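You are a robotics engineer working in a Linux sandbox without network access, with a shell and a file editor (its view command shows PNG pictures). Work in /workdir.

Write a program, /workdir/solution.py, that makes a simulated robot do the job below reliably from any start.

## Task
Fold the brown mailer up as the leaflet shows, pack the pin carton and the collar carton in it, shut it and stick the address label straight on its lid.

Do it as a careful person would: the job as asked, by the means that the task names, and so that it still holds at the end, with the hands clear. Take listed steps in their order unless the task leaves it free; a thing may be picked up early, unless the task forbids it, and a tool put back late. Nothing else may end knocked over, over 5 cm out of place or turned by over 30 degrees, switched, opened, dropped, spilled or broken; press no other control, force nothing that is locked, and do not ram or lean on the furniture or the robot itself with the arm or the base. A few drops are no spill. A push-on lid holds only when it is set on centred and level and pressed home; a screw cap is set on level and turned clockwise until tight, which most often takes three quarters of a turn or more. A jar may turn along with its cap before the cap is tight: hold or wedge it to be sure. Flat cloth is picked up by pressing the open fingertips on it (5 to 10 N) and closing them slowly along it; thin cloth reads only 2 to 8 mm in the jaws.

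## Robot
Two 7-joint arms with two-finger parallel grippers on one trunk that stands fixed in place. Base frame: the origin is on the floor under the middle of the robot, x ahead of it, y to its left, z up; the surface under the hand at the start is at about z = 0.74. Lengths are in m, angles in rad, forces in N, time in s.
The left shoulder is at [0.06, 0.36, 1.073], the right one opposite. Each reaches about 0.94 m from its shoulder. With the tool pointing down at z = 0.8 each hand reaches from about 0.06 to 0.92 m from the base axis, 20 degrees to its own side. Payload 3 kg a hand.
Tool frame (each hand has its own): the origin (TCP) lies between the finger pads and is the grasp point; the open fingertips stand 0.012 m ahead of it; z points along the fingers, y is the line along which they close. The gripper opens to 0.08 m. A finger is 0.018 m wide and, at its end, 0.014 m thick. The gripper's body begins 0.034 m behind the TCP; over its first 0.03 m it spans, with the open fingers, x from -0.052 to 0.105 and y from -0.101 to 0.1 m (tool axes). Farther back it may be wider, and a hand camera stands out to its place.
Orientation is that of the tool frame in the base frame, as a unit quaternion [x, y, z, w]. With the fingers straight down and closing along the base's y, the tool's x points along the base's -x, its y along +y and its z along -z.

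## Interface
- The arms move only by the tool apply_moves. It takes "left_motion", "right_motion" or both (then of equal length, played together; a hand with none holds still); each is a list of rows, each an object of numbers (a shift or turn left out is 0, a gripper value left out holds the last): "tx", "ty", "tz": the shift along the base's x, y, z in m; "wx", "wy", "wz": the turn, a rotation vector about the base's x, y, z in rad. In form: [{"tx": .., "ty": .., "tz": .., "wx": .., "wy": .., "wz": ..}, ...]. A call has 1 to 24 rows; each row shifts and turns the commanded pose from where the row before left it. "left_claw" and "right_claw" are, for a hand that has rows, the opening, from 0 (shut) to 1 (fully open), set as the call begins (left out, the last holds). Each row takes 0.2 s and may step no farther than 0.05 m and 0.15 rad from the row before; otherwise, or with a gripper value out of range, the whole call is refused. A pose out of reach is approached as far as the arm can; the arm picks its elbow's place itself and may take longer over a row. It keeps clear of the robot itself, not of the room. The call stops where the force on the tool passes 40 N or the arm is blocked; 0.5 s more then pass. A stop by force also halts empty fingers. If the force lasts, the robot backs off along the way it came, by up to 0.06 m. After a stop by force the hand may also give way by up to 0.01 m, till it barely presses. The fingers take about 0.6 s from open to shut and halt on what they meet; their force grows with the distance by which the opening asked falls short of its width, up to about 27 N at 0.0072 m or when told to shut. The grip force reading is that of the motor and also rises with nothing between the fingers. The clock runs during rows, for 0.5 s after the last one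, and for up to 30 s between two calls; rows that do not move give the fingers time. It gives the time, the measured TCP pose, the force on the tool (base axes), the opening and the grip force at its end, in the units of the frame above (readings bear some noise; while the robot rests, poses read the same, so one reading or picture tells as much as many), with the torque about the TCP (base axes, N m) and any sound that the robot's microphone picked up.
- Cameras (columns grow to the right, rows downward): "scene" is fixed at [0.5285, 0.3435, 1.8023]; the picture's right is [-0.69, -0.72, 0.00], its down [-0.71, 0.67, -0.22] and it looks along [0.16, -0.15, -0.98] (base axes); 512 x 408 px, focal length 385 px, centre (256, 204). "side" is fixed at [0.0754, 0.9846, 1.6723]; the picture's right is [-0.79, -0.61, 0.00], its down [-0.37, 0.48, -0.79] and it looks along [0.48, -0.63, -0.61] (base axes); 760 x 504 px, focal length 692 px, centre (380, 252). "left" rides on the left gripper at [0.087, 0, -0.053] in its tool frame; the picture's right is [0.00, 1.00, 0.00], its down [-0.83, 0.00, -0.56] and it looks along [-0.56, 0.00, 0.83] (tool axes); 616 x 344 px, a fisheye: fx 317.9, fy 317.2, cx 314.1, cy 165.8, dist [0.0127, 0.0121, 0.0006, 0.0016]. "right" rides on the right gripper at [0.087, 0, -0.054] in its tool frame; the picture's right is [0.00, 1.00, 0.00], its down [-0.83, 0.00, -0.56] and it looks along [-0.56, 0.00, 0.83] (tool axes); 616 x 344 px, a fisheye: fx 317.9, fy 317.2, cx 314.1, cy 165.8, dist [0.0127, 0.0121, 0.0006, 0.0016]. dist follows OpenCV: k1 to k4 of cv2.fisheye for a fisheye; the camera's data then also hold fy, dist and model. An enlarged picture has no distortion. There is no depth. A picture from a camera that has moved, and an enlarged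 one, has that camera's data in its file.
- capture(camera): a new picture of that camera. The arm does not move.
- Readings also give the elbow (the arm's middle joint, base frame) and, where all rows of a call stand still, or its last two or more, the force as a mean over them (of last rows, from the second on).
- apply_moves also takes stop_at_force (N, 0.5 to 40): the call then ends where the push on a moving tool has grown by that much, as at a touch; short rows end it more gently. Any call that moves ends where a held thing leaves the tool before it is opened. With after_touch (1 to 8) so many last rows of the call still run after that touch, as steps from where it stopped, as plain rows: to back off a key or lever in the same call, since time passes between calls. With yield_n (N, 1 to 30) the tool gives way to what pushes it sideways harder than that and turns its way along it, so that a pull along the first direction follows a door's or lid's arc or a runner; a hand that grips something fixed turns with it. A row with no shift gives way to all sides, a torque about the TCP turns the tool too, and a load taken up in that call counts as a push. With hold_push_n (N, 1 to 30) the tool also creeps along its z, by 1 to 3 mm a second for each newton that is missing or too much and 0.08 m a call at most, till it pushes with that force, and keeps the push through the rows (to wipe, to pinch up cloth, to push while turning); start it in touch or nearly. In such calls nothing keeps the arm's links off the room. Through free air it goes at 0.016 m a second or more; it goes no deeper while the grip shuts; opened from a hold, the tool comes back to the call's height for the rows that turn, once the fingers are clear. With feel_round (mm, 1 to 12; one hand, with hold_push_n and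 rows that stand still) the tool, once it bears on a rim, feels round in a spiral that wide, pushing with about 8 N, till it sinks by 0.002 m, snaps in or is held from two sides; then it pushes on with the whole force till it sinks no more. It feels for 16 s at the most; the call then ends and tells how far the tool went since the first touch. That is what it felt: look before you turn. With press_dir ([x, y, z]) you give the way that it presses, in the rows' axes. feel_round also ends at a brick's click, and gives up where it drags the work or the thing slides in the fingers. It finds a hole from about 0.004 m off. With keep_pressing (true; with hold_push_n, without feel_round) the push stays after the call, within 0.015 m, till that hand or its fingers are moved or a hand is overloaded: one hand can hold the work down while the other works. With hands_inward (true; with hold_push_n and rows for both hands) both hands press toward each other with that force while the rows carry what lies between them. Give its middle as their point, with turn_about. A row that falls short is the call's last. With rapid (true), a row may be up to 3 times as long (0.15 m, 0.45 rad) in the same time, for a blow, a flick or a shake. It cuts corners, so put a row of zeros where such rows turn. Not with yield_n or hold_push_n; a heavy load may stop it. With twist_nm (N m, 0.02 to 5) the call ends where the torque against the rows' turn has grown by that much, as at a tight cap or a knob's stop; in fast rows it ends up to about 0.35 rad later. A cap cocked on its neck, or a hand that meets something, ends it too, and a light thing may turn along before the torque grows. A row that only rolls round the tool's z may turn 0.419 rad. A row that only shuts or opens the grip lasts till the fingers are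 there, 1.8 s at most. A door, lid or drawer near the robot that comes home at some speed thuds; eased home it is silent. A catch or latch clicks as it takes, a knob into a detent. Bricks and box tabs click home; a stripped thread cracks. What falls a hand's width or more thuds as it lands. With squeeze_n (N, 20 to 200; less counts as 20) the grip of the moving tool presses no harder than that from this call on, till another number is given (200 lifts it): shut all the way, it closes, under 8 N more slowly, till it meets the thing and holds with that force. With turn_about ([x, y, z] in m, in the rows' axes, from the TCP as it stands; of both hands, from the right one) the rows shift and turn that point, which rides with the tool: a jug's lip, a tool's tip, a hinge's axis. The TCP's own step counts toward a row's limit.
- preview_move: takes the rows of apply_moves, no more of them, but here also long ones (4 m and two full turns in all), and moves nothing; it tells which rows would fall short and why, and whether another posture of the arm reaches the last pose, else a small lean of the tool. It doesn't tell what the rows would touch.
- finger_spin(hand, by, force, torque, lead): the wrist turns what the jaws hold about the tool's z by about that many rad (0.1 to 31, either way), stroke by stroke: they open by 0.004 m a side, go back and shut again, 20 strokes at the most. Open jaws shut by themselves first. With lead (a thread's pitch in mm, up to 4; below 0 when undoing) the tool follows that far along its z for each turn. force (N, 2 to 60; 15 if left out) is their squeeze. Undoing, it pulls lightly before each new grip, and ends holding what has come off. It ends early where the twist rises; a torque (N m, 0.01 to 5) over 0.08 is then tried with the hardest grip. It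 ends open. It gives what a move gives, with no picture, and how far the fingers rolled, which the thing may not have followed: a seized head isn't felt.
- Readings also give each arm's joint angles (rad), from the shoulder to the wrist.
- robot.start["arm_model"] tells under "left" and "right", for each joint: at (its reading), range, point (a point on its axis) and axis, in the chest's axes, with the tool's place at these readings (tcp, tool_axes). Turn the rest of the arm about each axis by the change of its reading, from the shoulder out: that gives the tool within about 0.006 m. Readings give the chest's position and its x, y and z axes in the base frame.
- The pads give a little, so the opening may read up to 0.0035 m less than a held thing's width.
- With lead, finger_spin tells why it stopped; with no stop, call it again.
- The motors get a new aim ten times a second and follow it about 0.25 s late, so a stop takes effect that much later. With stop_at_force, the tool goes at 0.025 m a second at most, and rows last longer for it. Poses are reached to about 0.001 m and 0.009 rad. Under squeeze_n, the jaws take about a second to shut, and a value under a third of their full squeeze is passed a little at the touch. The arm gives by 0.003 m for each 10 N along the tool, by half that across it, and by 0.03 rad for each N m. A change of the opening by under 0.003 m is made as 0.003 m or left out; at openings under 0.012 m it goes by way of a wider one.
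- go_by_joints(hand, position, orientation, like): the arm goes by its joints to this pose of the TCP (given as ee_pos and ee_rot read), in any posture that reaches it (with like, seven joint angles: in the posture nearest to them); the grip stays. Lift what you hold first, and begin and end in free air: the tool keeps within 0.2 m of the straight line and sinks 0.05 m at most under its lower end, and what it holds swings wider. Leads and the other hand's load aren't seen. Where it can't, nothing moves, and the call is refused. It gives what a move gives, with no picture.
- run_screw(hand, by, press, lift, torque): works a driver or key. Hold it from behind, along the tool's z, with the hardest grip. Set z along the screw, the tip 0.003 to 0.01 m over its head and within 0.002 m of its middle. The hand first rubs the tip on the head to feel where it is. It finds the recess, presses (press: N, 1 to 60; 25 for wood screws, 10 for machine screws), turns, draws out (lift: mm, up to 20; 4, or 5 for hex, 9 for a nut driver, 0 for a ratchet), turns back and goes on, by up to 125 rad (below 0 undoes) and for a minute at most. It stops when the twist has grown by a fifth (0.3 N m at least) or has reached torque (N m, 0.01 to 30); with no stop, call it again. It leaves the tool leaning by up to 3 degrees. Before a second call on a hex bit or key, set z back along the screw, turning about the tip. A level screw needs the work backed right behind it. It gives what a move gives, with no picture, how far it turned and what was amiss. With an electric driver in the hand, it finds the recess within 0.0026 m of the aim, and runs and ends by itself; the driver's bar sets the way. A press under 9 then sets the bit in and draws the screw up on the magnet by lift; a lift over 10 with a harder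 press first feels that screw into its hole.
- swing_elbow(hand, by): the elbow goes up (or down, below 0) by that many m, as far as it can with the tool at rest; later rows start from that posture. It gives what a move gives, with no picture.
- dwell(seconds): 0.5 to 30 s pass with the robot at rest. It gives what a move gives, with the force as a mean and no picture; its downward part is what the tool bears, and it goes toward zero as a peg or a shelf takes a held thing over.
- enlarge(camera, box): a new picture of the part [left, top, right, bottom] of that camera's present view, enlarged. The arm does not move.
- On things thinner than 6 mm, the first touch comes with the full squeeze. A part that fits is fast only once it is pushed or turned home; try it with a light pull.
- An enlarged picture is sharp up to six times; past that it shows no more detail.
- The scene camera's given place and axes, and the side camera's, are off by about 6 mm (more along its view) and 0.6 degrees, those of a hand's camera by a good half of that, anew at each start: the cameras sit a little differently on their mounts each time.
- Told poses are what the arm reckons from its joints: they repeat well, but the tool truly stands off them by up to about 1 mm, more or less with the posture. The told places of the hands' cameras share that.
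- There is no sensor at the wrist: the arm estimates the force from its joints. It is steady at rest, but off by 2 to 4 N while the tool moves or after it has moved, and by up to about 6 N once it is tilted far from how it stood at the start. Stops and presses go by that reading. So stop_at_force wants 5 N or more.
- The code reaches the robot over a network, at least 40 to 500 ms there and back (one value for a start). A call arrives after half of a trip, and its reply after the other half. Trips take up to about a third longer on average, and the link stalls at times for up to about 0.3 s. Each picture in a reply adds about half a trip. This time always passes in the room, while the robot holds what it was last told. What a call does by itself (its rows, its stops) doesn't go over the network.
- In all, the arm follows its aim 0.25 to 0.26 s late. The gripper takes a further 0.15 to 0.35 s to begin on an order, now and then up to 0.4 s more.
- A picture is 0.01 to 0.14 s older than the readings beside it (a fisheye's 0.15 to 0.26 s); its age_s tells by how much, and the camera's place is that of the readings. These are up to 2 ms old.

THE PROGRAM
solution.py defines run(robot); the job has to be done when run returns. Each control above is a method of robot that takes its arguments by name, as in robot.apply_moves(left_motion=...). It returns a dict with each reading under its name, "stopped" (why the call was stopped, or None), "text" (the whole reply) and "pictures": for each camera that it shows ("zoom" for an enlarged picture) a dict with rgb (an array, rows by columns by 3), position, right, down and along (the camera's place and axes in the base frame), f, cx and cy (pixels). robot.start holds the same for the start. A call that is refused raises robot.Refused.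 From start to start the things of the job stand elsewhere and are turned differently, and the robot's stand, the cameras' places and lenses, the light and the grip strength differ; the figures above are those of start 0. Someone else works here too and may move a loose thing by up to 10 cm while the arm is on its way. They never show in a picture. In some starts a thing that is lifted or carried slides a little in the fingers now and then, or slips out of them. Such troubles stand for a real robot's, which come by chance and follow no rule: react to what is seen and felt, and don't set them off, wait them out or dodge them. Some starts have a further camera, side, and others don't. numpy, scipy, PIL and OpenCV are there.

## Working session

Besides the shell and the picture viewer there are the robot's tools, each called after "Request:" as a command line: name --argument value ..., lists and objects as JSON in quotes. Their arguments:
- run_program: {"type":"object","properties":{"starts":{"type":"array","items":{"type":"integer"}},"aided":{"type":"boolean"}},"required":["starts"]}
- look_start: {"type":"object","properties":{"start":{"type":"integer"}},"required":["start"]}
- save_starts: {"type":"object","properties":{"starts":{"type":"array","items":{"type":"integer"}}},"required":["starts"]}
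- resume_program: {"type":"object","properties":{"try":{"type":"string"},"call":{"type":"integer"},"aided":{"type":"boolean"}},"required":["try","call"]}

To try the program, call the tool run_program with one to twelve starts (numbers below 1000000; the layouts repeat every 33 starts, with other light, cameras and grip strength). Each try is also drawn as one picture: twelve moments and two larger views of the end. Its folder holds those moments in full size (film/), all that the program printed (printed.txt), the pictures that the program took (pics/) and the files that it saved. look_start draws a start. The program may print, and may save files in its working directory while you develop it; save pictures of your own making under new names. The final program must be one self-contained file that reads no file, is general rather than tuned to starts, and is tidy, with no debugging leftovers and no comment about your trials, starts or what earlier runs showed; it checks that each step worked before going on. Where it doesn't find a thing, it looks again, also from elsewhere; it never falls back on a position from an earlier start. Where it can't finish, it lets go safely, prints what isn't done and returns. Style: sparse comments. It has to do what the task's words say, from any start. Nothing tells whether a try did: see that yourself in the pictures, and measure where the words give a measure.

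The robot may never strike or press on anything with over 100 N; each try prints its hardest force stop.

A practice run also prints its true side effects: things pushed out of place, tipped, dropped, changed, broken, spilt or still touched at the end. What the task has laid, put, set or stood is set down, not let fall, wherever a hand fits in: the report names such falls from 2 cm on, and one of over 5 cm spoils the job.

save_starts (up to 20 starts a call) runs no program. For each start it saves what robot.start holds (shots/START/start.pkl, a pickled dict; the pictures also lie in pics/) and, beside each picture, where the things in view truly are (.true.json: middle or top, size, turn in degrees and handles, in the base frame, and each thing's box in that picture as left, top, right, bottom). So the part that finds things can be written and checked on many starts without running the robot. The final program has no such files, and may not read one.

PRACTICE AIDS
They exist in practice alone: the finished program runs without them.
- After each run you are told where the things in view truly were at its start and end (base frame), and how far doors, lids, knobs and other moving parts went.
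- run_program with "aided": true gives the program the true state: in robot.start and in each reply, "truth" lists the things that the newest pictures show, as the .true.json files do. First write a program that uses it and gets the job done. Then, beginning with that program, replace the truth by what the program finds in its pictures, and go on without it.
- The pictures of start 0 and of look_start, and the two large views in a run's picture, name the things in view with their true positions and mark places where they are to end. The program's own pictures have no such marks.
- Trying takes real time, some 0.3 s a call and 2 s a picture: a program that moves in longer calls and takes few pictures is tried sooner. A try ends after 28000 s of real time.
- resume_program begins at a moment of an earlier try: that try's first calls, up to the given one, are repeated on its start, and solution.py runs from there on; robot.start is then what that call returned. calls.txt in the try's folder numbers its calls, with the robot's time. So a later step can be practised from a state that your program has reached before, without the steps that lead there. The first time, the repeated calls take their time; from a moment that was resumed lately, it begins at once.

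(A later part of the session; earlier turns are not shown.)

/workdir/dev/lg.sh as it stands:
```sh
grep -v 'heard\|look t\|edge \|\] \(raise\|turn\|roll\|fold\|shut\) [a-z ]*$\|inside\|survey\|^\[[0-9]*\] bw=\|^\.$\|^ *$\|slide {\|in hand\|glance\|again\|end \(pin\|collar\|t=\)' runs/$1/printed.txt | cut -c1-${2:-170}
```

Request:
run_program --starts '[26,29,31,8,9,17,22,30,7,12,23,21]' --aided true

```text
start 26: the program ran to its end; ended at 1366 s after 643 calls; force stops 0; side effects: none; picture: runs/065_start26/film.png
truly, at the start (base frame, m): brown mailer middle [0.586, -0.028, 0.741], turned 42.0 degrees; pin carton middle [0.771, 0.272, 0.75], turned 159.0 degrees; brown mailer inside top [0.584, -0.025, 0.743], turned 42.0 degrees; collar carton middle [0.596, 0.242, 0.749], turned 73.0 degrees; address label middle [0.763, -0.416, 0.815], turned -82.0 degrees; brown mailer left front ear middle [0.561, -0.161, 0.741], turned to -0.0 degrees (shut 90.0, open 0.0); brown mailer left inner wall middle [0.446, -0.155, 0.741], turned to -0.0 degrees (shut 90.0, open 0.0); brown mailer left wall top middle [0.471, -0.132, 0.741], turned to -0.0 degrees (shut 90.0, open 0.0); brown mailer left outer wall middle [0.497, -0.109, 0.741], turned to -0.0 degrees (shut 90.0, open 0.0); brown mailer right lid wing middle [0.551, 0.161, 0.741], turned to 0.0 degrees (shut 90.0, open 0.0); brown mailer front wall middle [0.642, -0.09, 0.741], turned to 0.0 degrees (shut 90.0, open 0.0); brown mailer tuck flap middle [0.424, 0.152, 0.741], turned to -0.0 degrees (shut 90.0, open 0.0); brown mailer right back ear middle [0.612, 0.104, 0.741], turned to 0.0 degrees (shut 90.0, open 0.0); brown mailer lid middle [0.476, 0.094, 0.741], turned to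 -0.0 degrees (shut 90.0, open 0.0); brown mailer left back ear middle [0.452, -0.04, 0.741], turned to 0.0 degrees (shut 90.0, open 0.0); brown mailer back wall middle [0.531, 0.033, 0.741], turned to -0.0 degrees (shut 90.0, open 0.0)
truly, at the end (base frame, m): brown mailer middle [0.557, -0.005, 0.741], turned -89.0 degrees; brown mailer inside top [0.561, -0.005, 0.743], turned -89.0 degrees; collar carton middle [0.561, -0.033, 0.752], turned -179.0 degrees; address label middle [0.558, -0.021, 0.804], turned -88.0 degrees
truly, parts that move: brown mailer left front ear turns from 90 (shut) to 0 (open) degrees: -0 at the start, -29 to 150.5 on the way, 89.4 at the end; brown mailer left inner wall turns from 90 (shut) to 0 (open) degrees: -0 at the start, -0 to 109.7 on the way, 87.7 at the end; brown mailer left wall top turns from 90 (shut) to 0 (open) degrees: -0 at the start, -0.4 to 97.9 on the way, 91.6 at the end; brown mailer left outer wall turns from 90 (shut) to 0 (open) degrees: -0 at the start, -1.6 to 90.4 on the way, 89.6 at the end; brown mailer right lid wing turns from 90 (shut) to 0 (open) degrees: 0 at the start, 0 to 159.4 on the way, 89.3 at the end; brown mailer front wall turns from 90 (shut) to 0 (open) degrees: 0 at the start, 0 to 147.4 on the way, 89.2 at the end; brown mailer tuck flap turns from 90 (shut) to 0 (open) degrees: -0 at the start, -0 to 113.1 on the way, 88.1 at the end; brown mailer right back ear turns from 90 (shut) to 0 (open) degrees: 0 at the start, -23.6 to 150.6 on the way, 89.5 at the end

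start 29: the program ran to its end; ended at 1412 s after 587 calls; force stops 1, the hardest at 40 N; side effects: none; picture: runs/065_start29/film.png
truly, at the start (base frame, m): brown mailer middle [0.549, 0.14, 0.741], turned 141.0 degrees; pin carton middle [0.556, 0.499, 0.75], turned -60.0 degrees; brown mailer inside top [0.547, 0.137, 0.743], turned 141.0 degrees; collar carton middle [0.578, 0.396, 0.749], turned -171.0 degrees; address label middle [0.704, -0.22, 0.815], turned -104.0 degrees; brown mailer left lid wing middle [0.524, -0.051, 0.741], turned to 0.0 degrees (shut 90.0, open 0.0); brown mailer tuck flap middle [0.397, -0.048, 0.741], turned to -0.0 degrees (shut 90.0, open 0.0); brown mailer lid middle [0.446, 0.012, 0.741], turned to -0.0 degrees (shut 90.0, open 0.0); brown mailer right inner wall middle [0.403, 0.259, 0.741], turned to -0.0 degrees (shut 90.0, open 0.0); brown mailer right wall top middle [0.429, 0.237, 0.741], turned to -0.0 degrees (shut 90.0, open 0.0); brown mailer left back ear middle [0.581, 0.009, 0.741], turned to 0.0 degrees (shut 90.0, open 0.0); brown mailer back wall middle [0.497, 0.075, 0.741], turned to -0.0 degrees (shut 90.0, open 0.0); brown mailer right front ear middle [0.517, 0.271, 0.741], turned to -0.0 degrees (shut 90.0, open 0.0); brown mailer right outer wall middle [0.456, 0.215, 0.741], turned to -0.0 degrees (shut 90.0, open 0.0); brown mailer right lid wing middle [0.368, 0.075, 0.741], turned to 0.0 degrees (shut 90.0, open 0.0); brown mailer left outer wall middle [0.643, 0.064, 0.741], turned to -0.0 degrees (shut 90.0, open 0.0)
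truly, at the end (base frame, m): brown mailer middle [0.54, 0.119, 0.741], turned -87.0 degrees; pin carton middle [0.543, 0.146, 0.753], turned 2.0 degrees; brown mailer inside top [0.544, 0.12, 0.743], turned -87.0 degrees; collar carton middle [0.545, 0.091, 0.752], turned -177.0 degrees; address label middle [0.704, -0.22, 0.815], turned -104.0 degrees; brown mailer left lid wing middle [0.581, 0.222, 0.854], turned to 0.1 degrees (shut 90.0, open 0.0); brown mailer right lid wing middle [0.567, 0.044, 0.851], turned to 92.2 degrees (shut 90.0, open 0.0); brown mailer left wall top middle [0.535, 0.204, 0.804], turned to 93.1 degrees (shut 90.0, open 0.0); brown mailer right wall top middle [0.544, 0.034, 0.804], turned to 92.2 degrees (shut 90.0, open 0.0); brown mailer tuck flap middle [0.569, 0.121, 0.929], turned to 17.3 degrees (shut 90.0, open 0.0); brown mailer right front ear middle [0.515, 0.033, 0.772], turned to 89.4 degrees (shut 90.0, open 0.0); brown mailer left front ear middle [0.507, 0.203, 0.772], turned to 89.4 degrees (shut 90.0, open 0.0); brown mailer left outer wall middle [0.535, 0.208, 0.773], turned to 89.6 degrees (shut 90.0, open 0.0); brown mailer right outer wall middle [0.544, 0.031, 0.773], turned to 89.6 degrees (shut 90.0, open 0.0); brown mailer left inner wall middle [0.536, 0.201, 0.773], turned to 86.3 degrees (shut 90.0, open 0.0); brown mailer right inner wall middle [0.544, 0.038, 0.774], turned to 87.1 degrees (shut 90.0, open 0.0)
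truly, parts that move: brown mailer left lid wing turns from 90 (shut) to 0 (open) degrees: 0 at the start, 0 to 0.2 on the way, 0.1 at the end; brown mailer tuck flap turns from 90 (shut) to 0 (open) degrees: -0 at the start, -0 to 48 on the way, 17.3 at the end; brown mailer lid turns from 90 (shut) to 0 (open) degrees: -0 at the start, -0 to 18 on the way, 7.5 at the end; brown mailer right inner wall turns from 90 (shut) to 0 (open) degrees: -0 at the start, -0 to 109.3 on the way, 87.1 at the end; brown mailer right wall top turns from 90 (shut) to 0 (open) degrees: -0 at the start, -0.1 to 96.5 on the way, 92.2 at the end; brown mailer left back ear turns from 90 (shut) to 0 (open) degrees: 0 at the start, -25 to 147.9 on the way, 89.4 at the end; brown mailer back wall turns from 90 (shut) to 0 (open) degrees: -0 at the start, -0.1 to 147.1 on the way, 89.3 at the end; brown mailer right front ear turns from 90 (shut) to 0 (open) degrees: -0 at the start, -37.5 to 152 on the way, 89.4 at the end

start 31: the program ran to its end; ended at 1590 s after 671 calls; force stops 0; side effects: none; picture: runs/065_start31/film.png
truly, at the start (base frame, m): brown mailer middle [0.671, 0.037, 0.741], turned 142.0 degrees; pin carton middle [0.644, 0.329, 0.75], turned 32.0 degrees; brown mailer inside top [0.668, 0.034, 0.743], turned 142.0 degrees; collar carton middle [0.752, 0.261, 0.749], turned -151.0 degrees; address label middle [0.624, -0.359, 0.815], turned -81.0 degrees; brown mailer left lid wing middle [0.647, -0.154, 0.741], turned to 0.0 degrees (shut 90.0, open 0.0); brown mailer tuck flap middle [0.52, -0.152, 0.741], turned to -0.0 degrees (shut 90.0, open 0.0); brown mailer lid middle [0.568, -0.092, 0.741], turned to -0.0 degrees (shut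 90.0, open 0.0); label feeder middle [0.668, -0.352, 0.777], turned -81.0 degrees; brown mailer left back ear middle [0.704, -0.094, 0.741], turned to 0.0 degrees (shut 90.0, open 0.0); brown mailer back wall middle [0.619, -0.028, 0.741], turned to -0.0 degrees (shut 90.0, open 0.0); brown mailer right inner wall middle [0.523, 0.155, 0.741], turned to -0.0 degrees (shut 90.0, open 0.0); brown mailer right lid wing middle [0.49, -0.029, 0.741], turned to 0.0 degrees (shut 90.0, open 0.0); brown mailer right wall top middle [0.549, 0.133, 0.741], turned to -0.0 degrees (shut 90.0, open 0.0); brown mailer right front ear middle [0.637, 0.168, 0.741], turned to -0.0 degrees (shut 90.0, open 0.0); brown mailer left outer wall middle [0.765, -0.038, 0.741], turned to -0.0 degrees (shut 90.0, open 0.0)
truly, at the end (base frame, m): brown mailer middle [0.555, 0.035, 0.741], turned -90.0 degrees; pin carton middle [0.56, 0.062, 0.753], turned -1.0 degrees; brown mailer inside top [0.559, 0.035, 0.743], turned -90.0 degrees; collar carton middle [0.557, 0.007, 0.752], turned -180.0 degrees; address label middle [0.556, 0.019, 0.804], turned -90.0 degrees; label feeder middle [0.668, -0.352, 0.777], turned -81.0 degrees
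truly, parts that move: brown mailer left lid wing turns from 90 (shut) to 0 (open) degrees: 0 at the start, 0 to 159.5 on the way, 93.4 at the end; brown mailer tuck flap turns from 90 (shut) to 0 (open) degrees: -0 at the start, -0 to 113 on the way, 88.1 at the end; brown mailer lid turns from 90 (shut) to 0 (open) degrees: -0 at the start, -2.1 to 91.5 on the way, 91.5 at the end; brown mailer left back ear turns from 90 (shut) to 0 (open) degrees: 0 at the start, -24.7 to 151.5 on the way, 89.5 at the end; brown mailer back wall turns from 90 (shut) to 0 (open) degrees: -0 at the start, -0 to 147 on the way, 91.2 at the end; brown mailer right inner wall turns from 90 (shut) to 0 (open) degrees: -0 at the start, -0 to 109.8 on the way, 87.9 at the end; brown mailer right lid wing turns from 90 (shut) to 0 (open) degrees: 0 at the start, 0 to 159.7 on the way, 93.3 at the end; brown mailer right wall top turns from 90 (shut) to 0 (open) degrees: -0 at the start, -0.1 to 97.8 on the way, 91.5 at the end

start 8: the program ran to its end; ended at 1552 s after 627 calls; force stops 0; side effects: none; picture: runs/065_start8/film.png
truly, at the start (base frame, m): brown mailer middle [0.588, 0.051, 0.741], turned -1.0 degrees; pin carton middle [0.532, 0.484, 0.75], turned -138.0 degrees; brown mailer inside top [0.588, 0.055, 0.743], turned -1.0 degrees; collar carton middle [0.434, 0.456, 0.749], turned 104.0 degrees; address label middle [0.576, -0.245, 0.815], turned -90.0 degrees; brown mailer left front ear middle [0.479, -0.029, 0.741], turned to -0.0 degrees (shut 90.0, open 0.0); brown mailer tuck flap middle [0.592, 0.293, 0.741], turned to -0.0 degrees (shut 90.0, open 0.0); brown mailer front wall middle [0.587, -0.031, 0.741], turned to 0.0 degrees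 (shut 90.0, open 0.0); brown mailer left outer wall middle [0.468, 0.053, 0.741], turned to -0.0 degrees (shut 90.0, open 0.0); brown mailer left wall top middle [0.433, 0.054, 0.741], turned to -0.0 degrees (shut 90.0, open 0.0); brown mailer left lid wing middle [0.49, 0.217, 0.741], turned to 0.0 degrees (shut 90.0, open 0.0); brown mailer lid middle [0.59, 0.216, 0.741], turned to -0.0 degrees (shut 90.0, open 0.0); brown mailer left inner wall middle [0.399, 0.054, 0.741], turned to -0.0 degrees (shut 90.0, open 0.0); brown mailer right front ear middle [0.694, -0.032, 0.741], turned to -0.0 degrees (shut 90.0, open 0.0); brown mailer left back ear middle [0.482, 0.134, 0.741], turned to 0.0 degrees (shut 90.0, open 0.0); label feeder middle [0.621, -0.245, 0.777], turned -90.0 degrees
truly, at the end (base frame, m): brown mailer middle [0.555, 0.145, 0.741], turned -90.0 degrees; pin carton middle [0.56, 0.17, 0.753], turned -1.0 degrees; brown mailer inside top [0.559, 0.145, 0.743], turned -90.0 degrees; collar carton middle [0.56, 0.116, 0.752], turned -180.0 degrees; address label middle [0.555, 0.127, 0.804], turned -89.0 degrees
truly, parts that move: brown mailer left front ear turns from 90 (shut) to 0 (open) degrees: -0 at the start, -48.5 to 150.2 on the way, 89.4 at the end; brown mailer tuck flap turns from 90 (shut) to 0 (open) degrees: -0 at the start, -0 to 122.2 on the way, 88.1 at the end; brown mailer front wall turns from 90 (shut) to 0 (open) degrees: 0 at the start, 0 to 152.3 on the way, 89.2 at the end; brown mailer left outer wall turns from 90 (shut) to 0 (open) degrees: -0 at the start, -2.2 to 90.4 on the way, 89.6 at the end; brown mailer left wall top turns from 90 (shut) to 0 (open) degrees: -0 at the start, -1 to 99.1 on the way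, 92.5 at the end; brown mailer left lid wing turns from 90 (shut) to 0 (open) degrees: 0 at the start, -0.5 to 158.3 on the way, 92 at the end; brown mailer lid turns from 90 (shut) to 0 (open) degrees: -0 at the start, -1.2 to 91.5 on the way, 91.5 at the end; brown mailer left inner wall turns from 90 (shut) to 0 (open) degrees: -0 at the start, -0 to 111.7 on the way, 86.9 at the end

start 9: the program ran to its end; ended at 1637 s after 621 calls; force stops 0; side effects: none; picture: runs/065_start9/film.png
truly, at the start (base frame, m): brown mailer middle [0.63, 0.128, 0.741], turned 94.0 degrees; pin carton middle [0.581, 0.402, 0.75], turned -166.0 degrees; brown mailer inside top [0.626, 0.128, 0.743], turned 94.0 degrees; collar carton middle [0.743, 0.406, 0.749], turned 87.0 degrees; address label middle [0.568, -0.244, 0.815], turned -79.0 degrees; brown mailer right inner wall middle [0.616, 0.317, 0.741], turned to -0.0 degrees (shut 90.0, open 0.0); label feeder middle [0.612, -0.236, 0.777], turned -79.0 degrees; brown mailer right wall top middle [0.619, 0.283, 0.741], turned to -0.0 degrees (shut 90.0, open 0.0); brown mailer right back ear middle [0.541, 0.23, 0.741], turned to 0.0 degrees (shut 90.0, open 0.0); brown mailer right lid wing middle [0.459, 0.216, 0.741], turned to 0.0 degrees (shut 90.0, open 0.0); brown mailer right outer wall middle [0.621, 0.248, 0.741], turned to -0.0 degrees (shut 90.0, open 0.0); brown mailer left inner wall middle [0.644, -0.06, 0.741], turned to -0.0 degrees (shut 90.0, open 0.0); brown mailer left wall top middle [0.642, -0.026, 0.741], turned to -0.0 degrees (shut 90.0, open 0.0); brown mailer left outer wall middle [0.639, 0.009, 0.741], turned to -0.0 degrees (shut 90.0, open 0.0); brown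 mailer left front ear middle [0.719, 0.027, 0.741], turned to -0.0 degrees (shut 90.0, open 0.0); brown mailer right front ear middle [0.704, 0.242, 0.741], turned to -0.0 degrees (shut 90.0, open 0.0)
truly, at the end (base frame, m): brown mailer middle [0.536, 0.158, 0.741], turned -88.0 degrees; pin carton middle [0.541, 0.185, 0.753], turned -179.0 degrees; brown mailer inside top [0.54, 0.158, 0.743], turned -88.0 degrees; address label middle [0.538, 0.14, 0.804], turned -89.0 degrees
truly, parts that move: brown mailer right inner wall turns from 90 (shut) to 0 (open) degrees: -0 at the start, -0 to 112.9 on the way, 90.2 at the end; brown mailer right wall top turns from 90 (shut) to 0 (open) degrees: -0 at the start, -0.1 to 97.7 on the way, 89.2 at the end; brown mailer right back ear turns from 90 (shut) to 0 (open) degrees: 0 at the start, -25.7 to 149.6 on the way, 89.5 at the end; brown mailer right lid wing turns from 90 (shut) to 0 (open) degrees: 0 at the start, 0 to 160.1 on the way, 91.7 at the end; brown mailer right outer wall turns from 90 (shut) to 0 (open) degrees: -0 at the start, -0.1 to 90.4 on the way, 89.6 at the end; brown mailer left inner wall turns from 90 (shut) to 0 (open) degrees: -0 at the start, -0 to 108.5 on the way, 87.3 at the end; brown mailer left wall top turns from 90 (shut) to 0 (open) degrees: -0 at the start, -0 to 98.3 on the way, 92.1 at the end; brown mailer left outer wall turns from 90 (shut) to 0 (open) degrees: -0 at the start, -0.9 to 90.4 on the way, 89.6 at the end

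start 17: the program ran to its end; ended at 1193 s after 533 calls; force stops 0; side effects: none; picture: runs/065_start17/film.png
truly, at the start (base frame, m): brown mailer middle [0.762, 0.017, 0.741], turned 79.0 degrees; pin carton middle [0.678, 0.36, 0.75], turned 104.0 degrees; brown mailer inside top [0.758, 0.017, 0.743], turned 79.0 degrees; collar carton middle [0.625, 0.223, 0.749], turned 50.0 degrees; address label middle [0.761, -0.335, 0.815], turned -83.0 degrees; brown mailer left inner wall middle [0.726, -0.169, 0.741], turned to -0.0 degrees (shut 90.0, open 0.0); brown mailer left wall top middle [0.732, -0.135, 0.741], turned to -0.0 degrees (shut 90.0, open 0.0); brown mailer left back ear middle [0.661, -0.073, 0.741], turned to 0.0 degrees (shut 90.0, open 0.0); brown mailer left outer wall middle [0.739, -0.101, 0.741], turned to -0.0 degrees (shut 90.0, open 0.0); brown mailer left lid wing middle [0.581, -0.05, 0.741], turned to 0.0 degrees (shut 90.0, open 0.0); label feeder middle [0.806, -0.329, 0.777], turned -83.0 degrees; brown mailer right lid wing middle [0.619, 0.146, 0.741], turned to 0.0 degrees (shut 90.0, open 0.0); brown mailer left front ear middle [0.821, -0.104, 0.741], turned to -0.0 degrees (shut 90.0, open 0.0); brown mailer right back ear middle [0.702, 0.138, 0.741], turned to 0.0 degrees (shut 90.0, open 0.0); brown mailer back wall middle [0.68, 0.033, 0.741], turned to -0.0 degrees (shut 90.0, open 0.0); brown mailer lid middle [0.6, 0.048, 0.741], turned to -0.0 degrees (shut 90.0, open 0.0)
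truly, at the end (base frame, m): brown mailer middle [0.603, 0.007, 0.741], turned -87.0 degrees; pin carton middle [0.607, 0.032, 0.753], turned -178.0 degrees; brown mailer inside top [0.607, 0.007, 0.743], turned -87.0 degrees; collar carton middle [0.611, -0.02, 0.752], turned -177.0 degrees; address label middle [0.761, -0.335, 0.815], turned -83.0 degrees; brown mailer left lid wing middle [0.644, 0.11, 0.854], turned to -0.7 degrees (shut 90.0, open 0.0); brown mailer right lid wing middle [0.63, -0.067, 0.851], turned to 93.5 degrees (shut 90.0, open 0.0); brown mailer right wall top middle [0.608, -0.078, 0.805], turned to 88.6 degrees (shut 90.0, open 0.0); brown mailer tuck flap middle [0.63, 0.009, 0.929], turned to 16.1 degrees (shut 90.0, open 0.0); brown mailer left wall top middle [0.599, 0.092, 0.805], turned to 90.2 degrees (shut 90.0, open 0.0); brown mailer right outer wall middle [0.608, -0.081, 0.773], turned to 89.6 degrees (shut 90.0, open 0.0); brown mailer left front ear middle [0.57, 0.091, 0.772], turned to 89.4 degrees (shut 90.0, open 0.0); brown mailer left outer wall middle [0.599, 0.096, 0.773], turned to 89.6 degrees (shut 90.0, open 0.0); brown mailer right inner wall middle [0.608, -0.074, 0.774], turned to 90.8 degrees (shut 90.0, open 0.0); brown mailer left inner wall middle [0.599, 0.089, 0.774], turned to 89.2 degrees (shut 90.0, open 0.0); brown mailer left back ear middle [0.628, 0.094, 0.772], turned to 89.4 degrees (shut 90.0, open 0.0)
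truly, parts that move: brown mailer left inner wall turns from 90 (shut) to 0 (open) degrees: -0 at the start, -0 to 111.1 on the way, 89.2 at the end; brown mailer left wall top turns from 90 (shut) to 0 (open) degrees: -0 at the start, -0.3 to 98.1 on the way, 90.2 at the end; brown mailer left back ear turns from 90 (shut) to 0 (open) degrees: 0 at the start, -22.3 to 150.9 on the way, 89.4 at the end; brown mailer left outer wall turns from 90 (shut) to 0 (open) degrees: -0 at the start, -1.5 to 90.4 on the way, 89.6 at the end; brown mailer left lid wing turns from 90 (shut) to 0 (open) degrees: 0 at the start, -0.8 to 0.1 on the way, -0.7 at the end; brown mailer right lid wing turns from 90 (shut) to 0 (open) degrees: 0 at the start, 0 to 158.8 on the way, 93.5 at the end; brown mailer left front ear turns from 90 (shut) to 0 (open) degrees: -0 at the start, -28.4 to 150.2 on the way, 89.4 at the end; brown mailer right back ear turns from 90 (shut) to 0 (open) degrees: 0 at the start, -22.3 to 148.4 on the way, 89.4 at the end

start 22: the program ran to its end; ended at 1407 s after 610 calls; force stops 0; side effects: none; picture: runs/065_start22/film.png
truly, at the start (base frame, m): brown mailer middle [0.638, 0.187, 0.741], turned -35.0 degrees; pin carton middle [0.531, 0.405, 0.75], turned -151.0 degrees; brown mailer inside top [0.64, 0.19, 0.743], turned -35.0 degrees; collar carton middle [0.796, 0.471, 0.749], turned -180.0 degrees; address label middle [0.608, -0.156, 0.815], turned -75.0 degrees; brown mailer left inner wall middle [0.484, 0.296, 0.741], turned to -0.0 degrees (shut 90.0, open 0.0); brown mailer left wall top middle [0.512, 0.276, 0.741], turned to -0.0 degrees (shut 90.0, open 0.0); brown mailer left back ear middle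 [0.597, 0.315, 0.741], turned to 0.0 degrees (shut 90.0, open 0.0); brown mailer left outer wall middle [0.54, 0.256, 0.741], turned to -0.0 degrees (shut 90.0, open 0.0); brown mailer left lid wing middle [0.651, 0.379, 0.741], turned to 0.0 degrees (shut 90.0, open 0.0); brown mailer left front ear middle [0.503, 0.182, 0.741], turned to -0.0 degrees (shut 90.0, open 0.0); brown mailer back wall middle [0.686, 0.255, 0.741], turned to -0.0 degrees (shut 90.0, open 0.0); brown mailer lid middle [0.733, 0.321, 0.741], turned to -0.0 degrees (shut 90.0, open 0.0); brown mailer tuck flap middle [0.778, 0.384, 0.741], turned to -0.0 degrees (shut 90.0, open 0.0); brown mailer front wall middle [0.59, 0.119, 0.741], turned to 0.0 degrees (shut 90.0, open 0.0); label feeder middle [0.652, -0.144, 0.777], turned -75.0 degrees
truly, at the end (base frame, m): brown mailer middle [0.533, 0.241, 0.741], turned -91.0 degrees; pin carton middle [0.538, 0.266, 0.753], turned 178.0 degrees; brown mailer inside top [0.537, 0.241, 0.743], turned -91.0 degrees; collar carton middle [0.535, 0.212, 0.752], turned 179.0 degrees; address label middle [0.608, -0.156, 0.815], turned -75.0 degrees; brown mailer left lid wing middle [0.581, 0.34, 0.854], turned to 0.1 degrees (shut 90.0, open 0.0); brown mailer right lid wing middle [0.556, 0.165, 0.851], turned to 93.9 degrees (shut 90.0, open 0.0); brown mailer left wall top middle [0.535, 0.326, 0.804], turned to 92.6 degrees (shut 90.0, open 0.0); brown mailer right wall top middle [0.532, 0.156, 0.805], turned to 90.3 degrees (shut 90.0, open 0.0); brown mailer tuck flap middle [0.562, 0.24, 0.929], turned to 18.2 degrees (shut 90.0, open 0.0); label feeder middle [0.652, -0.144, 0.777], turned -75.0 degrees; brown mailer left front ear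 middle [0.505, 0.326, 0.772], turned to 89.4 degrees (shut 90.0, open 0.0); brown mailer right front ear middle [0.503, 0.156, 0.772], turned to 89.4 degrees (shut 90.0, open 0.0); brown mailer left outer wall middle [0.535, 0.329, 0.773], turned to 89.6 degrees (shut 90.0, open 0.0); brown mailer right outer wall middle [0.532, 0.152, 0.773], turned to 89.6 degrees (shut 90.0, open 0.0); brown mailer left inner wall middle [0.535, 0.322, 0.774], turned to 86.8 degrees (shut 90.0, open 0.0)
truly, parts that move: brown mailer left inner wall turns from 90 (shut) to 0 (open) degrees: -0 at the start, -0 to 112 on the way, 86.8 at the end; brown mailer left wall top turns from 90 (shut) to 0 (open) degrees: -0 at the start, -0.7 to 98.3 on the way, 92.6 at the end; brown mailer left back ear turns from 90 (shut) to 0 (open) degrees: 0 at the start, -23.6 to 152.5 on the way, 89.4 at the end; brown mailer left outer wall turns from 90 (shut) to 0 (open) degrees: -0 at the start, -2.1 to 90.4 on the way, 89.6 at the end; brown mailer left lid wing turns from 90 (shut) to 0 (open) degrees: 0 at the start, 0 to 0.2 on the way, 0.1 at the end; brown mailer left front ear turns from 90 (shut) to 0 (open) degrees: -0 at the start, -29.6 to 148.8 on the way, 89.4 at the end; brown mailer back wall turns from 90 (shut) to 0 (open) degrees: -0 at the start, -0.1 to 146.5 on the way, 89.1 at the end; brown mailer lid turns from 90 (shut) to 0 (open) degrees: -0 at the start, -0 to 18.7 on the way, 7.9 at the end

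start 30: the program ran to its end; ended at 69 s after 43 calls; force stops 0; side effects: none; picture: runs/065_start30/film.png
truly, at the start (base frame, m): brown mailer middle [0.639, 0.178, 0.741], turned 124.0 degrees; pin carton middle [0.568, 0.478, 0.75], turned -89.0 degrees; brown mailer inside top [0.636, 0.176, 0.743], turned 124.0 degrees; collar carton middle [0.938, 0.34, 0.749], turned -26.0 degrees; address label middle [0.644, -0.135, 0.815], turned -74.0 degrees; brown mailer left lid wing middle [0.56, 0.003, 0.741], turned to 0.0 degrees (shut 90.0, open 0.0); label feeder middle [0.688, -0.122, 0.777], turned -74.0 degrees; brown mailer left back ear middle [0.632, 0.043, 0.741], turned to 0.0 degrees (shut 90.0, open 0.0); brown mailer lid middle [0.503, 0.085, 0.741], turned to -0.0 degrees (shut 90.0, open 0.0); brown mailer tuck flap middle [0.439, 0.042, 0.741], turned to -0.0 degrees (shut 90.0, open 0.0); brown mailer back wall middle [0.571, 0.131, 0.741], turned to -0.0 degrees (shut 90.0, open 0.0); brown mailer left wall top middle [0.727, 0.05, 0.741], turned to -0.0 degrees (shut 90.0, open 0.0); brown mailer left outer wall middle [0.707, 0.079, 0.741], turned to -0.0 degrees (shut 90.0, open 0.0); brown mailer left inner wall middle [0.746, 0.022, 0.741], turned to -0.0 degrees (shut 90.0, open 0.0); brown mailer right inner wall middle [0.533, 0.334, 0.741], turned to -0.0 degrees (shut 90.0, open 0.0); brown mailer right wall top middle [0.552, 0.306, 0.741], turned to -0.0 degrees (shut 90.0, open 0.0)
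truly, at the end (base frame, m): brown mailer middle [0.639, 0.178, 0.741], turned 124.0 degrees; pin carton middle [0.525, 0.735, 0.75], turned 0.0 degrees; brown mailer inside top [0.636, 0.176, 0.743], turned 124.0 degrees; collar carton middle [0.938, 0.34, 0.749], turned -26.0 degrees; address label middle [0.644, -0.135, 0.815], turned -74.0 degrees; brown mailer right inner wall middle [0.533, 0.334, 0.741], turned to -0.0 degrees (shut 90.0, open 0.0)
truly, parts that move: brown mailer left lid wing turns from 90 (shut) to 0 (open) degrees: 0 at the start, 0 to 0 on the way, 0 at the end; brown mailer left back ear turns from 90 (shut) to 0 (open) degrees: 0 at the start, 0 to 0 on the way, 0 at the end; brown mailer lid turns from 90 (shut) to 0 (open) degrees: -0 at the start, -0 to -0 on the way, -0 at the end; brown mailer tuck flap turns from 90 (shut) to 0 (open) degrees: -0 at the start, -0 to -0 on the way, -0 at the end; brown mailer back wall turns from 90 (shut) to 0 (open) degrees: -0 at the start, -0 to -0 on the way, -0 at the end; brown mailer left wall top turns from 90 (shut) to 0 (open) degrees: -0 at the start, -0 to -0 on the way, -0 at the end; brown mailer left outer wall turns from 90 (shut) to 0 (open) degrees: -0 at the start, -0 to -0 on the way, -0 at the end; brown mailer left inner wall turns from 90 (shut) to 0 (open) degrees: -0 at the start, -0 to -0 on the way, -0 at the end

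start 7: the program ran to its end; ended at 1382 s after 641 calls; force stops 0; side effects: none; picture: runs/065_start7/film.png
truly, at the start (base frame, m): brown mailer middle [0.582, 0.001, 0.741], turned -99.0 degrees; pin carton middle [0.525, 0.266, 0.75], turned 53.0 degrees; brown mailer inside top [0.586, 0.0, 0.743], turned -99.0 degrees; collar carton middle [0.665, 0.375, 0.749], turned 124.0 degrees; address label middle [0.671, -0.374, 0.815], turned -100.0 degrees; brown mailer left inner wall middle [0.611, 0.188, 0.741], turned to -0.0 degrees (shut 90.0, open 0.0); brown mailer left wall top middle [0.606, 0.154, 0.741], turned to -0.0 degrees (shut 90.0, open 0.0); brown mailer right back ear middle [0.646, -0.118, 0.741], turned to 0.0 degrees (shut 90.0, open 0.0); brown mailer left front ear middle [0.518, 0.12, 0.741], turned to -0.0 degrees (shut 90.0, open 0.0); brown mailer right lid wing middle [0.729, -0.123, 0.741], turned to 0.0 degrees (shut 90.0, open 0.0); brown mailer right inner wall middle [0.553, -0.186, 0.741], turned to -0.0 degrees (shut 90.0, open 0.0); brown mailer right wall top middle [0.558, -0.152, 0.741], turned to -0.0 degrees (shut 90.0, open 0.0); brown mailer left outer wall middle [0.601, 0.12, 0.741], turned to -0.0 degrees (shut 90.0, open 0.0); brown mailer right outer wall middle [0.564, -0.118, 0.741], turned to -0.0 degrees (shut 90.0, open 0.0); label feeder middle [0.715, -0.382, 0.777], turned -100.0 degrees; brown mailer back wall middle [0.664, -0.012, 0.741], turned to -0.0 degrees (shut 90.0, open 0.0)
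truly, at the end (base frame, m): brown mailer middle [0.56, 0.011, 0.741], turned -90.0 degrees; pin carton middle [0.566, 0.037, 0.753], turned -180.0 degrees; brown mailer inside top [0.564, 0.011, 0.743], turned -90.0 degrees; collar carton middle [0.566, -0.017, 0.752], turned -180.0 degrees; address label middle [0.561, -0.009, 0.804], turned -90.0 degrees
truly, parts that move: brown mailer left inner wall turns from 90 (shut) to 0 (open) degrees: -0 at the start, -0 to 109.2 on the way, 87.6 at the end; brown mailer left wall top turns from 90 (shut) to 0 (open) degrees: -0 at the start, -0.5 to 98.8 on the way, 91.7 at the end; brown mailer right back ear turns from 90 (shut) to 0 (open) degrees: 0 at the start, -23.1 to 150 on the way, 89.5 at the end; brown mailer left front ear turns from 90 (shut) to 0 (open) degrees: -0 at the start, -54.3 to 149.2 on the way, 89.4 at the end; brown mailer right lid wing turns from 90 (shut) to 0 (open) degrees: 0 at the start, 0 to 161.7 on the way, 94.1 at the end; brown mailer right inner wall turns from 90 (shut) to 0 (open) degrees: -0 at the start, -0 to 110.9 on the way, 90.2 at the end; brown mailer right wall top turns from 90 (shut) to 0 (open) degrees: -0 at the start, -0 to 94.5 on the way, 89.1 at the end; brown mailer left outer wall turns from 90 (shut) to 0 (open) degrees: -0 at the start, -1.3 to 90.4 on the way, 89.6 at the end

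start 12: the program ran to its end; ended at 1331 s after 642 calls; force stops 0; side effects: none; picture: runs/065_start12/film.png
truly, at the start (base frame, m): brown mailer middle [0.508, 0.077, 0.741], turned -73.0 degrees; pin carton middle [0.564, 0.371, 0.75], turned -6.0 degrees; brown mailer inside top [0.512, 0.078, 0.743], turned -73.0 degrees; collar carton middle [0.746, 0.293, 0.749], turned -119.0 degrees; address label middle [0.609, -0.272, 0.815], turned -98.0 degrees; label feeder middle [0.653, -0.278, 0.777], turned -98.0 degrees; brown mailer left back ear middle [0.554, 0.203, 0.741], turned to 0.0 degrees (shut 90.0, open 0.0); brown mailer left inner wall middle [0.453, 0.257, 0.741], turned to -0.0 degrees (shut 90.0, open 0.0); brown mailer left lid wing middle [0.636, 0.221, 0.741], turned to 0.0 degrees (shut 90.0, open 0.0); brown mailer left wall top middle [0.463, 0.225, 0.741], turned to -0.0 degrees (shut 90.0, open 0.0); brown mailer right inner wall middle [0.564, -0.104, 0.741], turned to -0.0 degrees (shut 90.0, open 0.0); brown mailer left outer wall middle [0.473, 0.191, 0.741], turned to -0.0 degrees (shut 90.0, open 0.0); brown mailer right wall top middle [0.554, -0.071, 0.741], turned to -0.0 degrees (shut 90.0, open 0.0); brown mailer right outer wall middle [0.544, -0.038, 0.741], turned to -0.0 degrees (shut 90.0, open 0.0); brown mailer right back ear middle [0.618, -0.002, 0.741], turned to 0.0 degrees (shut 90.0, open 0.0); brown mailer right front ear middle [0.462, -0.05, 0.741], turned to -0.0 degrees (shut 90.0, open 0.0)
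truly, at the end (base frame, m): brown mailer middle [0.558, 0.123, 0.741], turned -93.0 degrees; pin carton middle [0.565, 0.149, 0.753], turned -5.0 degrees; brown mailer inside top [0.562, 0.123, 0.743], turned -93.0 degrees; collar carton middle [0.562, 0.095, 0.752], turned -4.0 degrees; address label middle [0.558, 0.106, 0.804], turned -93.0 degrees
truly, parts that move: brown mailer left back ear turns from 90 (shut) to 0 (open) degrees: 0 at the start, -26.5 to 151 on the way, 89.5 at the end; brown mailer left inner wall turns from 90 (shut) to 0 (open) degrees: -0 at the start, -0 to 109.9 on the way, 87.4 at the end; brown mailer left lid wing turns from 90 (shut) to 0 (open) degrees: 0 at the start, 0 to 160.6 on the way, 93.8 at the end; brown mailer left wall top turns from 90 (shut) to 0 (open) degrees: -0 at the start, -0.6 to 98.6 on the way, 92 at the end; brown mailer right inner wall turns from 90 (shut) to 0 (open) degrees: -0 at the start, -0 to 111 on the way, 89 at the end; brown mailer left outer wall turns from 90 (shut) to 0 (open) degrees: -0 at the start, -1.7 to 90.4 on the way, 89.6 at the end; brown mailer right wall top turns from 90 (shut) to 0 (open) degrees: -0 at the start, -0.1 to 96 on the way, 90.3 at the end; brown mailer right outer wall turns from 90 (shut) to 0 (open) degrees: -0 at the start, -0.1 to 90.4 on the way, 89.6 at the end

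start 23: the program ran to its end; ended at 1355 s after 617 calls; force stops 0; side effects: none; picture: runs/065_start23/film.png
truly, at the start (base frame, m): brown mailer middle [0.517, -0.037, 0.741], turned -132.0 degrees; pin carton middle [0.448, 0.312, 0.75], turned -155.0 degrees; brown mailer inside top [0.52, -0.04, 0.743], turned -132.0 degrees; collar carton middle [0.462, 0.183, 0.749], turned 148.0 degrees; address label middle [0.637, -0.361, 0.815], turned -115.0 degrees; brown mailer right lid wing middle [0.572, -0.221, 0.741], turned to 0.0 degrees (shut 90.0, open 0.0); brown mailer lid middle [0.639, -0.147, 0.741], turned to -0.0 degrees (shut 90.0, open 0.0); brown mailer right back ear middle [0.506, -0.172, 0.741], turned to 0.0 degrees (shut 90.0, open 0.0); brown mailer tuck flap middle [0.697, -0.199, 0.741], turned to -0.0 degrees (shut 90.0, open 0.0); brown mailer back wall middle [0.579, -0.093, 0.741], turned to -0.0 degrees (shut 90.0, open 0.0); label feeder middle [0.678, -0.38, 0.777], turned -115.0 degrees; brown mailer left front ear middle [0.528, 0.097, 0.741], turned to -0.0 degrees (shut 90.0, open 0.0); brown mailer left lid wing middle [0.706, -0.072, 0.741], turned to 0.0 degrees (shut 90.0, open 0.0); brown mailer right outer wall middle [0.437, -0.127, 0.741], turned to -0.0 degrees (shut 90.0, open 0.0); brown mailer left inner wall middle [0.643, 0.103, 0.741], turned to -0.0 degrees (shut 90.0, open 0.0); brown mailer right wall top middle [0.413, -0.153, 0.741], turned to -0.0 degrees (shut 90.0, open 0.0)
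truly, at the end (base frame, m): brown mailer middle [0.571, 0.016, 0.741], turned -89.0 degrees; pin carton middle [0.577, 0.043, 0.753], turned -179.0 degrees; brown mailer inside top [0.575, 0.016, 0.743], turned -89.0 degrees; collar carton middle [0.573, -0.012, 0.752], turned -178.0 degrees; address label middle [0.573, -0.001, 0.804], turned -89.0 degrees; label feeder middle [0.678, -0.38, 0.777], turned -115.0 degrees
truly, parts that move: brown mailer right lid wing turns from 90 (shut) to 0 (open) degrees: 0 at the start, -0.1 to 158.8 on the way, 91.3 at the end; brown mailer lid turns from 90 (shut) to 0 (open) degrees: -0 at the start, -10.2 to 91.5 on the way, 91.5 at the end; brown mailer right back ear turns from 90 (shut) to 0 (open) degrees: 0 at the start, -24.9 to 148.6 on the way, 89.5 at the end; brown mailer tuck flap turns from 90 (shut) to 0 (open) degrees: -0 at the start, -0 to 112.5 on the way, 88.1 at the end; brown mailer back wall turns from 90 (shut) to 0 (open) degrees: -0 at the start, -0.1 to 147 on the way, 91.2 at the end; brown mailer left front ear turns from 90 (shut) to 0 (open) degrees: -0 at the start, -52.1 to 149.1 on the way, 89.4 at the end; brown mailer left lid wing turns from 90 (shut) to 0 (open) degrees: 0 at the start, -0.1 to 159.7 on the way, 93.2 at the end; brown mailer right outer wall turns from 90 (shut) to 0 (open) degrees: -0 at the start, -0.1 to 90.4 on the way, 89.6 at the end

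start 21: the program ran to its end; ended at 1565 s after 647 calls; force stops 2, the hardest at 40 N; side effects: none; picture: runs/065_start21/film.png
truly, at the start (base frame, m): brown mailer middle [0.561, 0.055, 0.741], turned -104.0 degrees; pin carton middle [0.636, 0.404, 0.75], turned -104.0 degrees; brown mailer inside top [0.565, 0.054, 0.743], turned -104.0 degrees; collar carton middle [0.757, 0.262, 0.749], turned 137.0 degrees; address label middle [0.643, -0.321, 0.815], turned -81.0 degrees; brown mailer right back ear middle [0.615, -0.069, 0.741], turned to 0.0 degrees (shut 90.0, open 0.0); brown mailer right wall top middle [0.524, -0.095, 0.741], turned to -0.0 degrees (shut 90.0, open 0.0); brown mailer right inner wall middle [0.516, -0.128, 0.741], turned to -0.0 degrees (shut 90.0, open 0.0); brown mailer right outer wall middle [0.533, -0.061, 0.741], turned to -0.0 degrees (shut 90.0, open 0.0); brown mailer right lid wing middle [0.697, -0.081, 0.741], turned to 0.0 degrees (shut 90.0, open 0.0); brown mailer back wall middle [0.642, 0.035, 0.741], turned to -0.0 degrees (shut 90.0, open 0.0); brown mailer right front ear middle [0.456, -0.03, 0.741], turned to -0.0 degrees (shut 90.0, open 0.0); label feeder middle [0.688, -0.314, 0.777], turned -81.0 degrees; brown mailer lid middle [0.721, 0.016, 0.741], turned to -0.0 degrees (shut 90.0, open 0.0); brown mailer left inner wall middle [0.606, 0.239, 0.741], turned to -0.0 degrees (shut 90.0, open 0.0); brown mailer left wall top middle [0.598, 0.206, 0.741], turned to -0.0 degrees (shut 90.0, open 0.0)
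truly, at the end (base frame, m): brown mailer middle [0.53, 0.052, 0.741], turned -88.0 degrees; pin carton middle [0.533, 0.079, 0.753], turned 0.0 degrees; brown mailer inside top [0.534, 0.052, 0.743], turned -88.0 degrees; collar carton middle [0.534, 0.024, 0.752], turned -178.0 degrees; address label middle [0.532, 0.036, 0.804], turned -89.0 degrees
truly, parts that move: brown mailer right back ear turns from 90 (shut) to 0 (open) degrees: 0 at the start, -24.8 to 149.7 on the way, 89.5 at the end; brown mailer right wall top turns from 90 (shut) to 0 (open) degrees: -0 at the start, -0.7 to 97.1 on the way, 92 at the end; brown mailer right inner wall turns from 90 (shut) to 0 (open) degrees: -0 at the start, -0 to 111.2 on the way, 87.4 at the end; brown mailer right outer wall turns from 90 (shut) to 0 (open) degrees: -0 at the start, -0.1 to 90.4 on the way, 89.6 at the end; brown mailer right lid wing turns from 90 (shut) to 0 (open) degrees: 0 at the start, 0 to 157.8 on the way, 90.7 at the end; brown mailer back wall turns from 90 (shut) to 0 (open) degrees: -0 at the start, -0.1 to 147 on the way, 91.1 at the end; brown mailer right front ear turns from 90 (shut) to 0 (open) degrees: -0 at the start, -32.4 to 150.7 on the way, 89.4 at the end; brown mailer lid turns from 90 (shut) to 0 (open) degrees: -0 at the start, -0.6 to 91.5 on the way, 91.5 at the end
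```

```bash
cd /workdir; sed -i "s/slide {/slide {\\\\|slid?\\\\|lid at\\\\|seat_tab.*held thing\\\\|shut_lid.*held thing\\\\|label on lid\\\\|\\\\] label \\\\[/" dev/lg.sh; for s in 26 29 31 8 9 17 22 30 7 12 23 21; do echo "== $s"; bash dev/lg.sh 065_start$s 150; done; for s in 29 17 22; do grep -B3 -m1 "fold a wing in:" runs/065_start$s/printed.txt | cut -c1-220; done
```

```text
== 26
[31] set the pin carton aside: the fingers met the pin carton's top
[584]   REFUSED go_by_joints left [0.7, -0.08, 1.06] it found no way there; nothing moved
[643] end address label [16.  1. 64.] yaw 1.0 tilt 3
== 29
[129]   STOPPED ['touch_down'] stopped in row 8 (left hand): the force on the tool passed its limit at 40 N (the readings are from after the 
[541] fold a wing in: the fingers met the wall's top
[553] fold a wing in: the fingers met the wall's top
[565] fold a wing in: the fingers met the wall's top
[577] fold a wing in: the fingers met the wall's top
Stopped: couldn't fold a wing in. Not done: shut the mailer, stick the label on.
[587] end address label [347. 146.  75.] yaw -17.0 tilt 0
== 31
[671] end address label [16.  1. 64.] yaw 0.0 tilt 3
== 8
[627] end address label [18. -0. 64.] yaw 1.0 tilt 3
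== 9
[49]   STOPPED ['set_down'] stopped in row 12 (left hand): the held thing left the tool; the commanded pose is now the measured one
[49] set the pin carton aside: the left hand was stopped
[510]   REFUSED go_by_joints left [0.46, 0.46, 1.06] it found no way there; nothing moved
[621] end address label [18.  1. 64.] yaw -1.0 tilt 3
== 17
[410]   > ['pack_carton'] the left wrist leant on something, up to 5 N
[487] fold a wing in: the fingers met the wall's top
[499] fold a wing in: the fingers met the wall's top
[511] fold a wing in: the fingers met the wall's top
[523] fold a wing in: the fingers met the wall's top
Stopped: couldn't fold a wing in. Not done: shut the mailer, stick the label on.
[533] end address label [350. 140.  75.] yaw 4.0 tilt 0
== 22
[564] fold a wing in: the fingers met the wall's top
[576] fold a wing in: the fingers met the wall's top
[588] fold a wing in: the fingers met the wall's top
[600] fold a wing in: the fingers met the wall's top
Stopped: couldn't fold a wing in. Not done: shut the mailer, stick the label on.
[610] end address label [396.  82.  75.] yaw 16.0 tilt 0
== 30
Stopped: a carton is out of reach. Not done: fold the mailer up, pack the cartons, shut the mailer, stick the label on.
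[43] end address label [-262.  171.   75.] yaw 162.0 tilt 0
[43] 
== 7
[641] end address label [20.  1. 64.] yaw 0.0 tilt 3
== 12
[642] end address label [17.  1. 64.] yaw 0.0 tilt 3
== 23
[460]    unmoved [   0. 1633.]
[490]    unmoved [   0. 1198.]
[519]    unmoved [   0. 1589.]
[617] end address label [17.  2. 64.] yaw 0.0 tilt 3
== 21
[291]   STOPPED ['touch_down'] stopped in row 8 (right hand): the force on the tool passed its limit at 40 N (the readings are from after the
[362]   STOPPED ['touch_down'] stopped in row 7 (left hand): the force on the tool passed its limit at 40 N (the readings are from after the 
[647] end address label [16.  1. 64.] yaw -1.0 tilt 3
[508]   look t=1220 at [538. 120. -88.] err [-0.9 -0.5  0.1] misfit [0] bw=89 fw=90 lbe=89 lfe=89 liw=86 low=90 lwt=94 lid=4 rbe=89 rfe=89 riw=86 row=90 rwt=93 tf=17
[530] fold a wing in
[538]   look t=1287 at [539. 119. -87.] err [-0.1 -0.3 -0.4] misfit [0, 1080] bw=89 fw=90 lbe=89 lfe=89 liw=86 low=90 lwt=93 lid=5 rbe=89 rfe=89 riw=87 rlw=92 row=90 rwt=93 tf=17
[541] fold a wing in: the fingers met the wall's top
[454]   look t=1021 at [602.   8. -87.] err [ 0.1 -0.   0.8] misfit [0] bw=89 fw=89 lbe=89 lfe=89 liw=89 low=90 lwt=90 lid=6 rbe=89 rfe=89 riw=90 row=90 rwt=90 tf=16
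[476] fold a wing in
[484]   look t=1082 at [603.   8. -87.] err [-0.2  0.9 -0. ] misfit [0, 1093] bw=89 fw=90 lbe=89 lfe=89 liw=89 low=90 lwt=91 lid=6 rbe=89 rfe=89 riw=90 rlw=93 row=90 rwt=89 tf=16
[487] fold a wing in: the fingers met the wall's top
[531]   look t=1219 at [531. 241. -91.] err [-1.4 -1.6 -0.3] misfit [0] bw=89 fw=89 lbe=89 lfe=89 liw=86 low=90 lwt=93 lid=5 rbe=89 rfe=89 riw=88 row=90 rwt=91 tf=18
[553] fold a wing in
[561]   look t=1286 at [532. 239. -91.] err [-1.3 -2.   0.1] misfit [0, 993] bw=89 fw=90 lbe=89 lfe=89 liw=86 low=90 lwt=93 lid=5 rbe=89 rfe=89 riw=88 rlw=94 row=90 rwt=91 tf=18
[564] fold a wing in: the fingers met the wall's top
```

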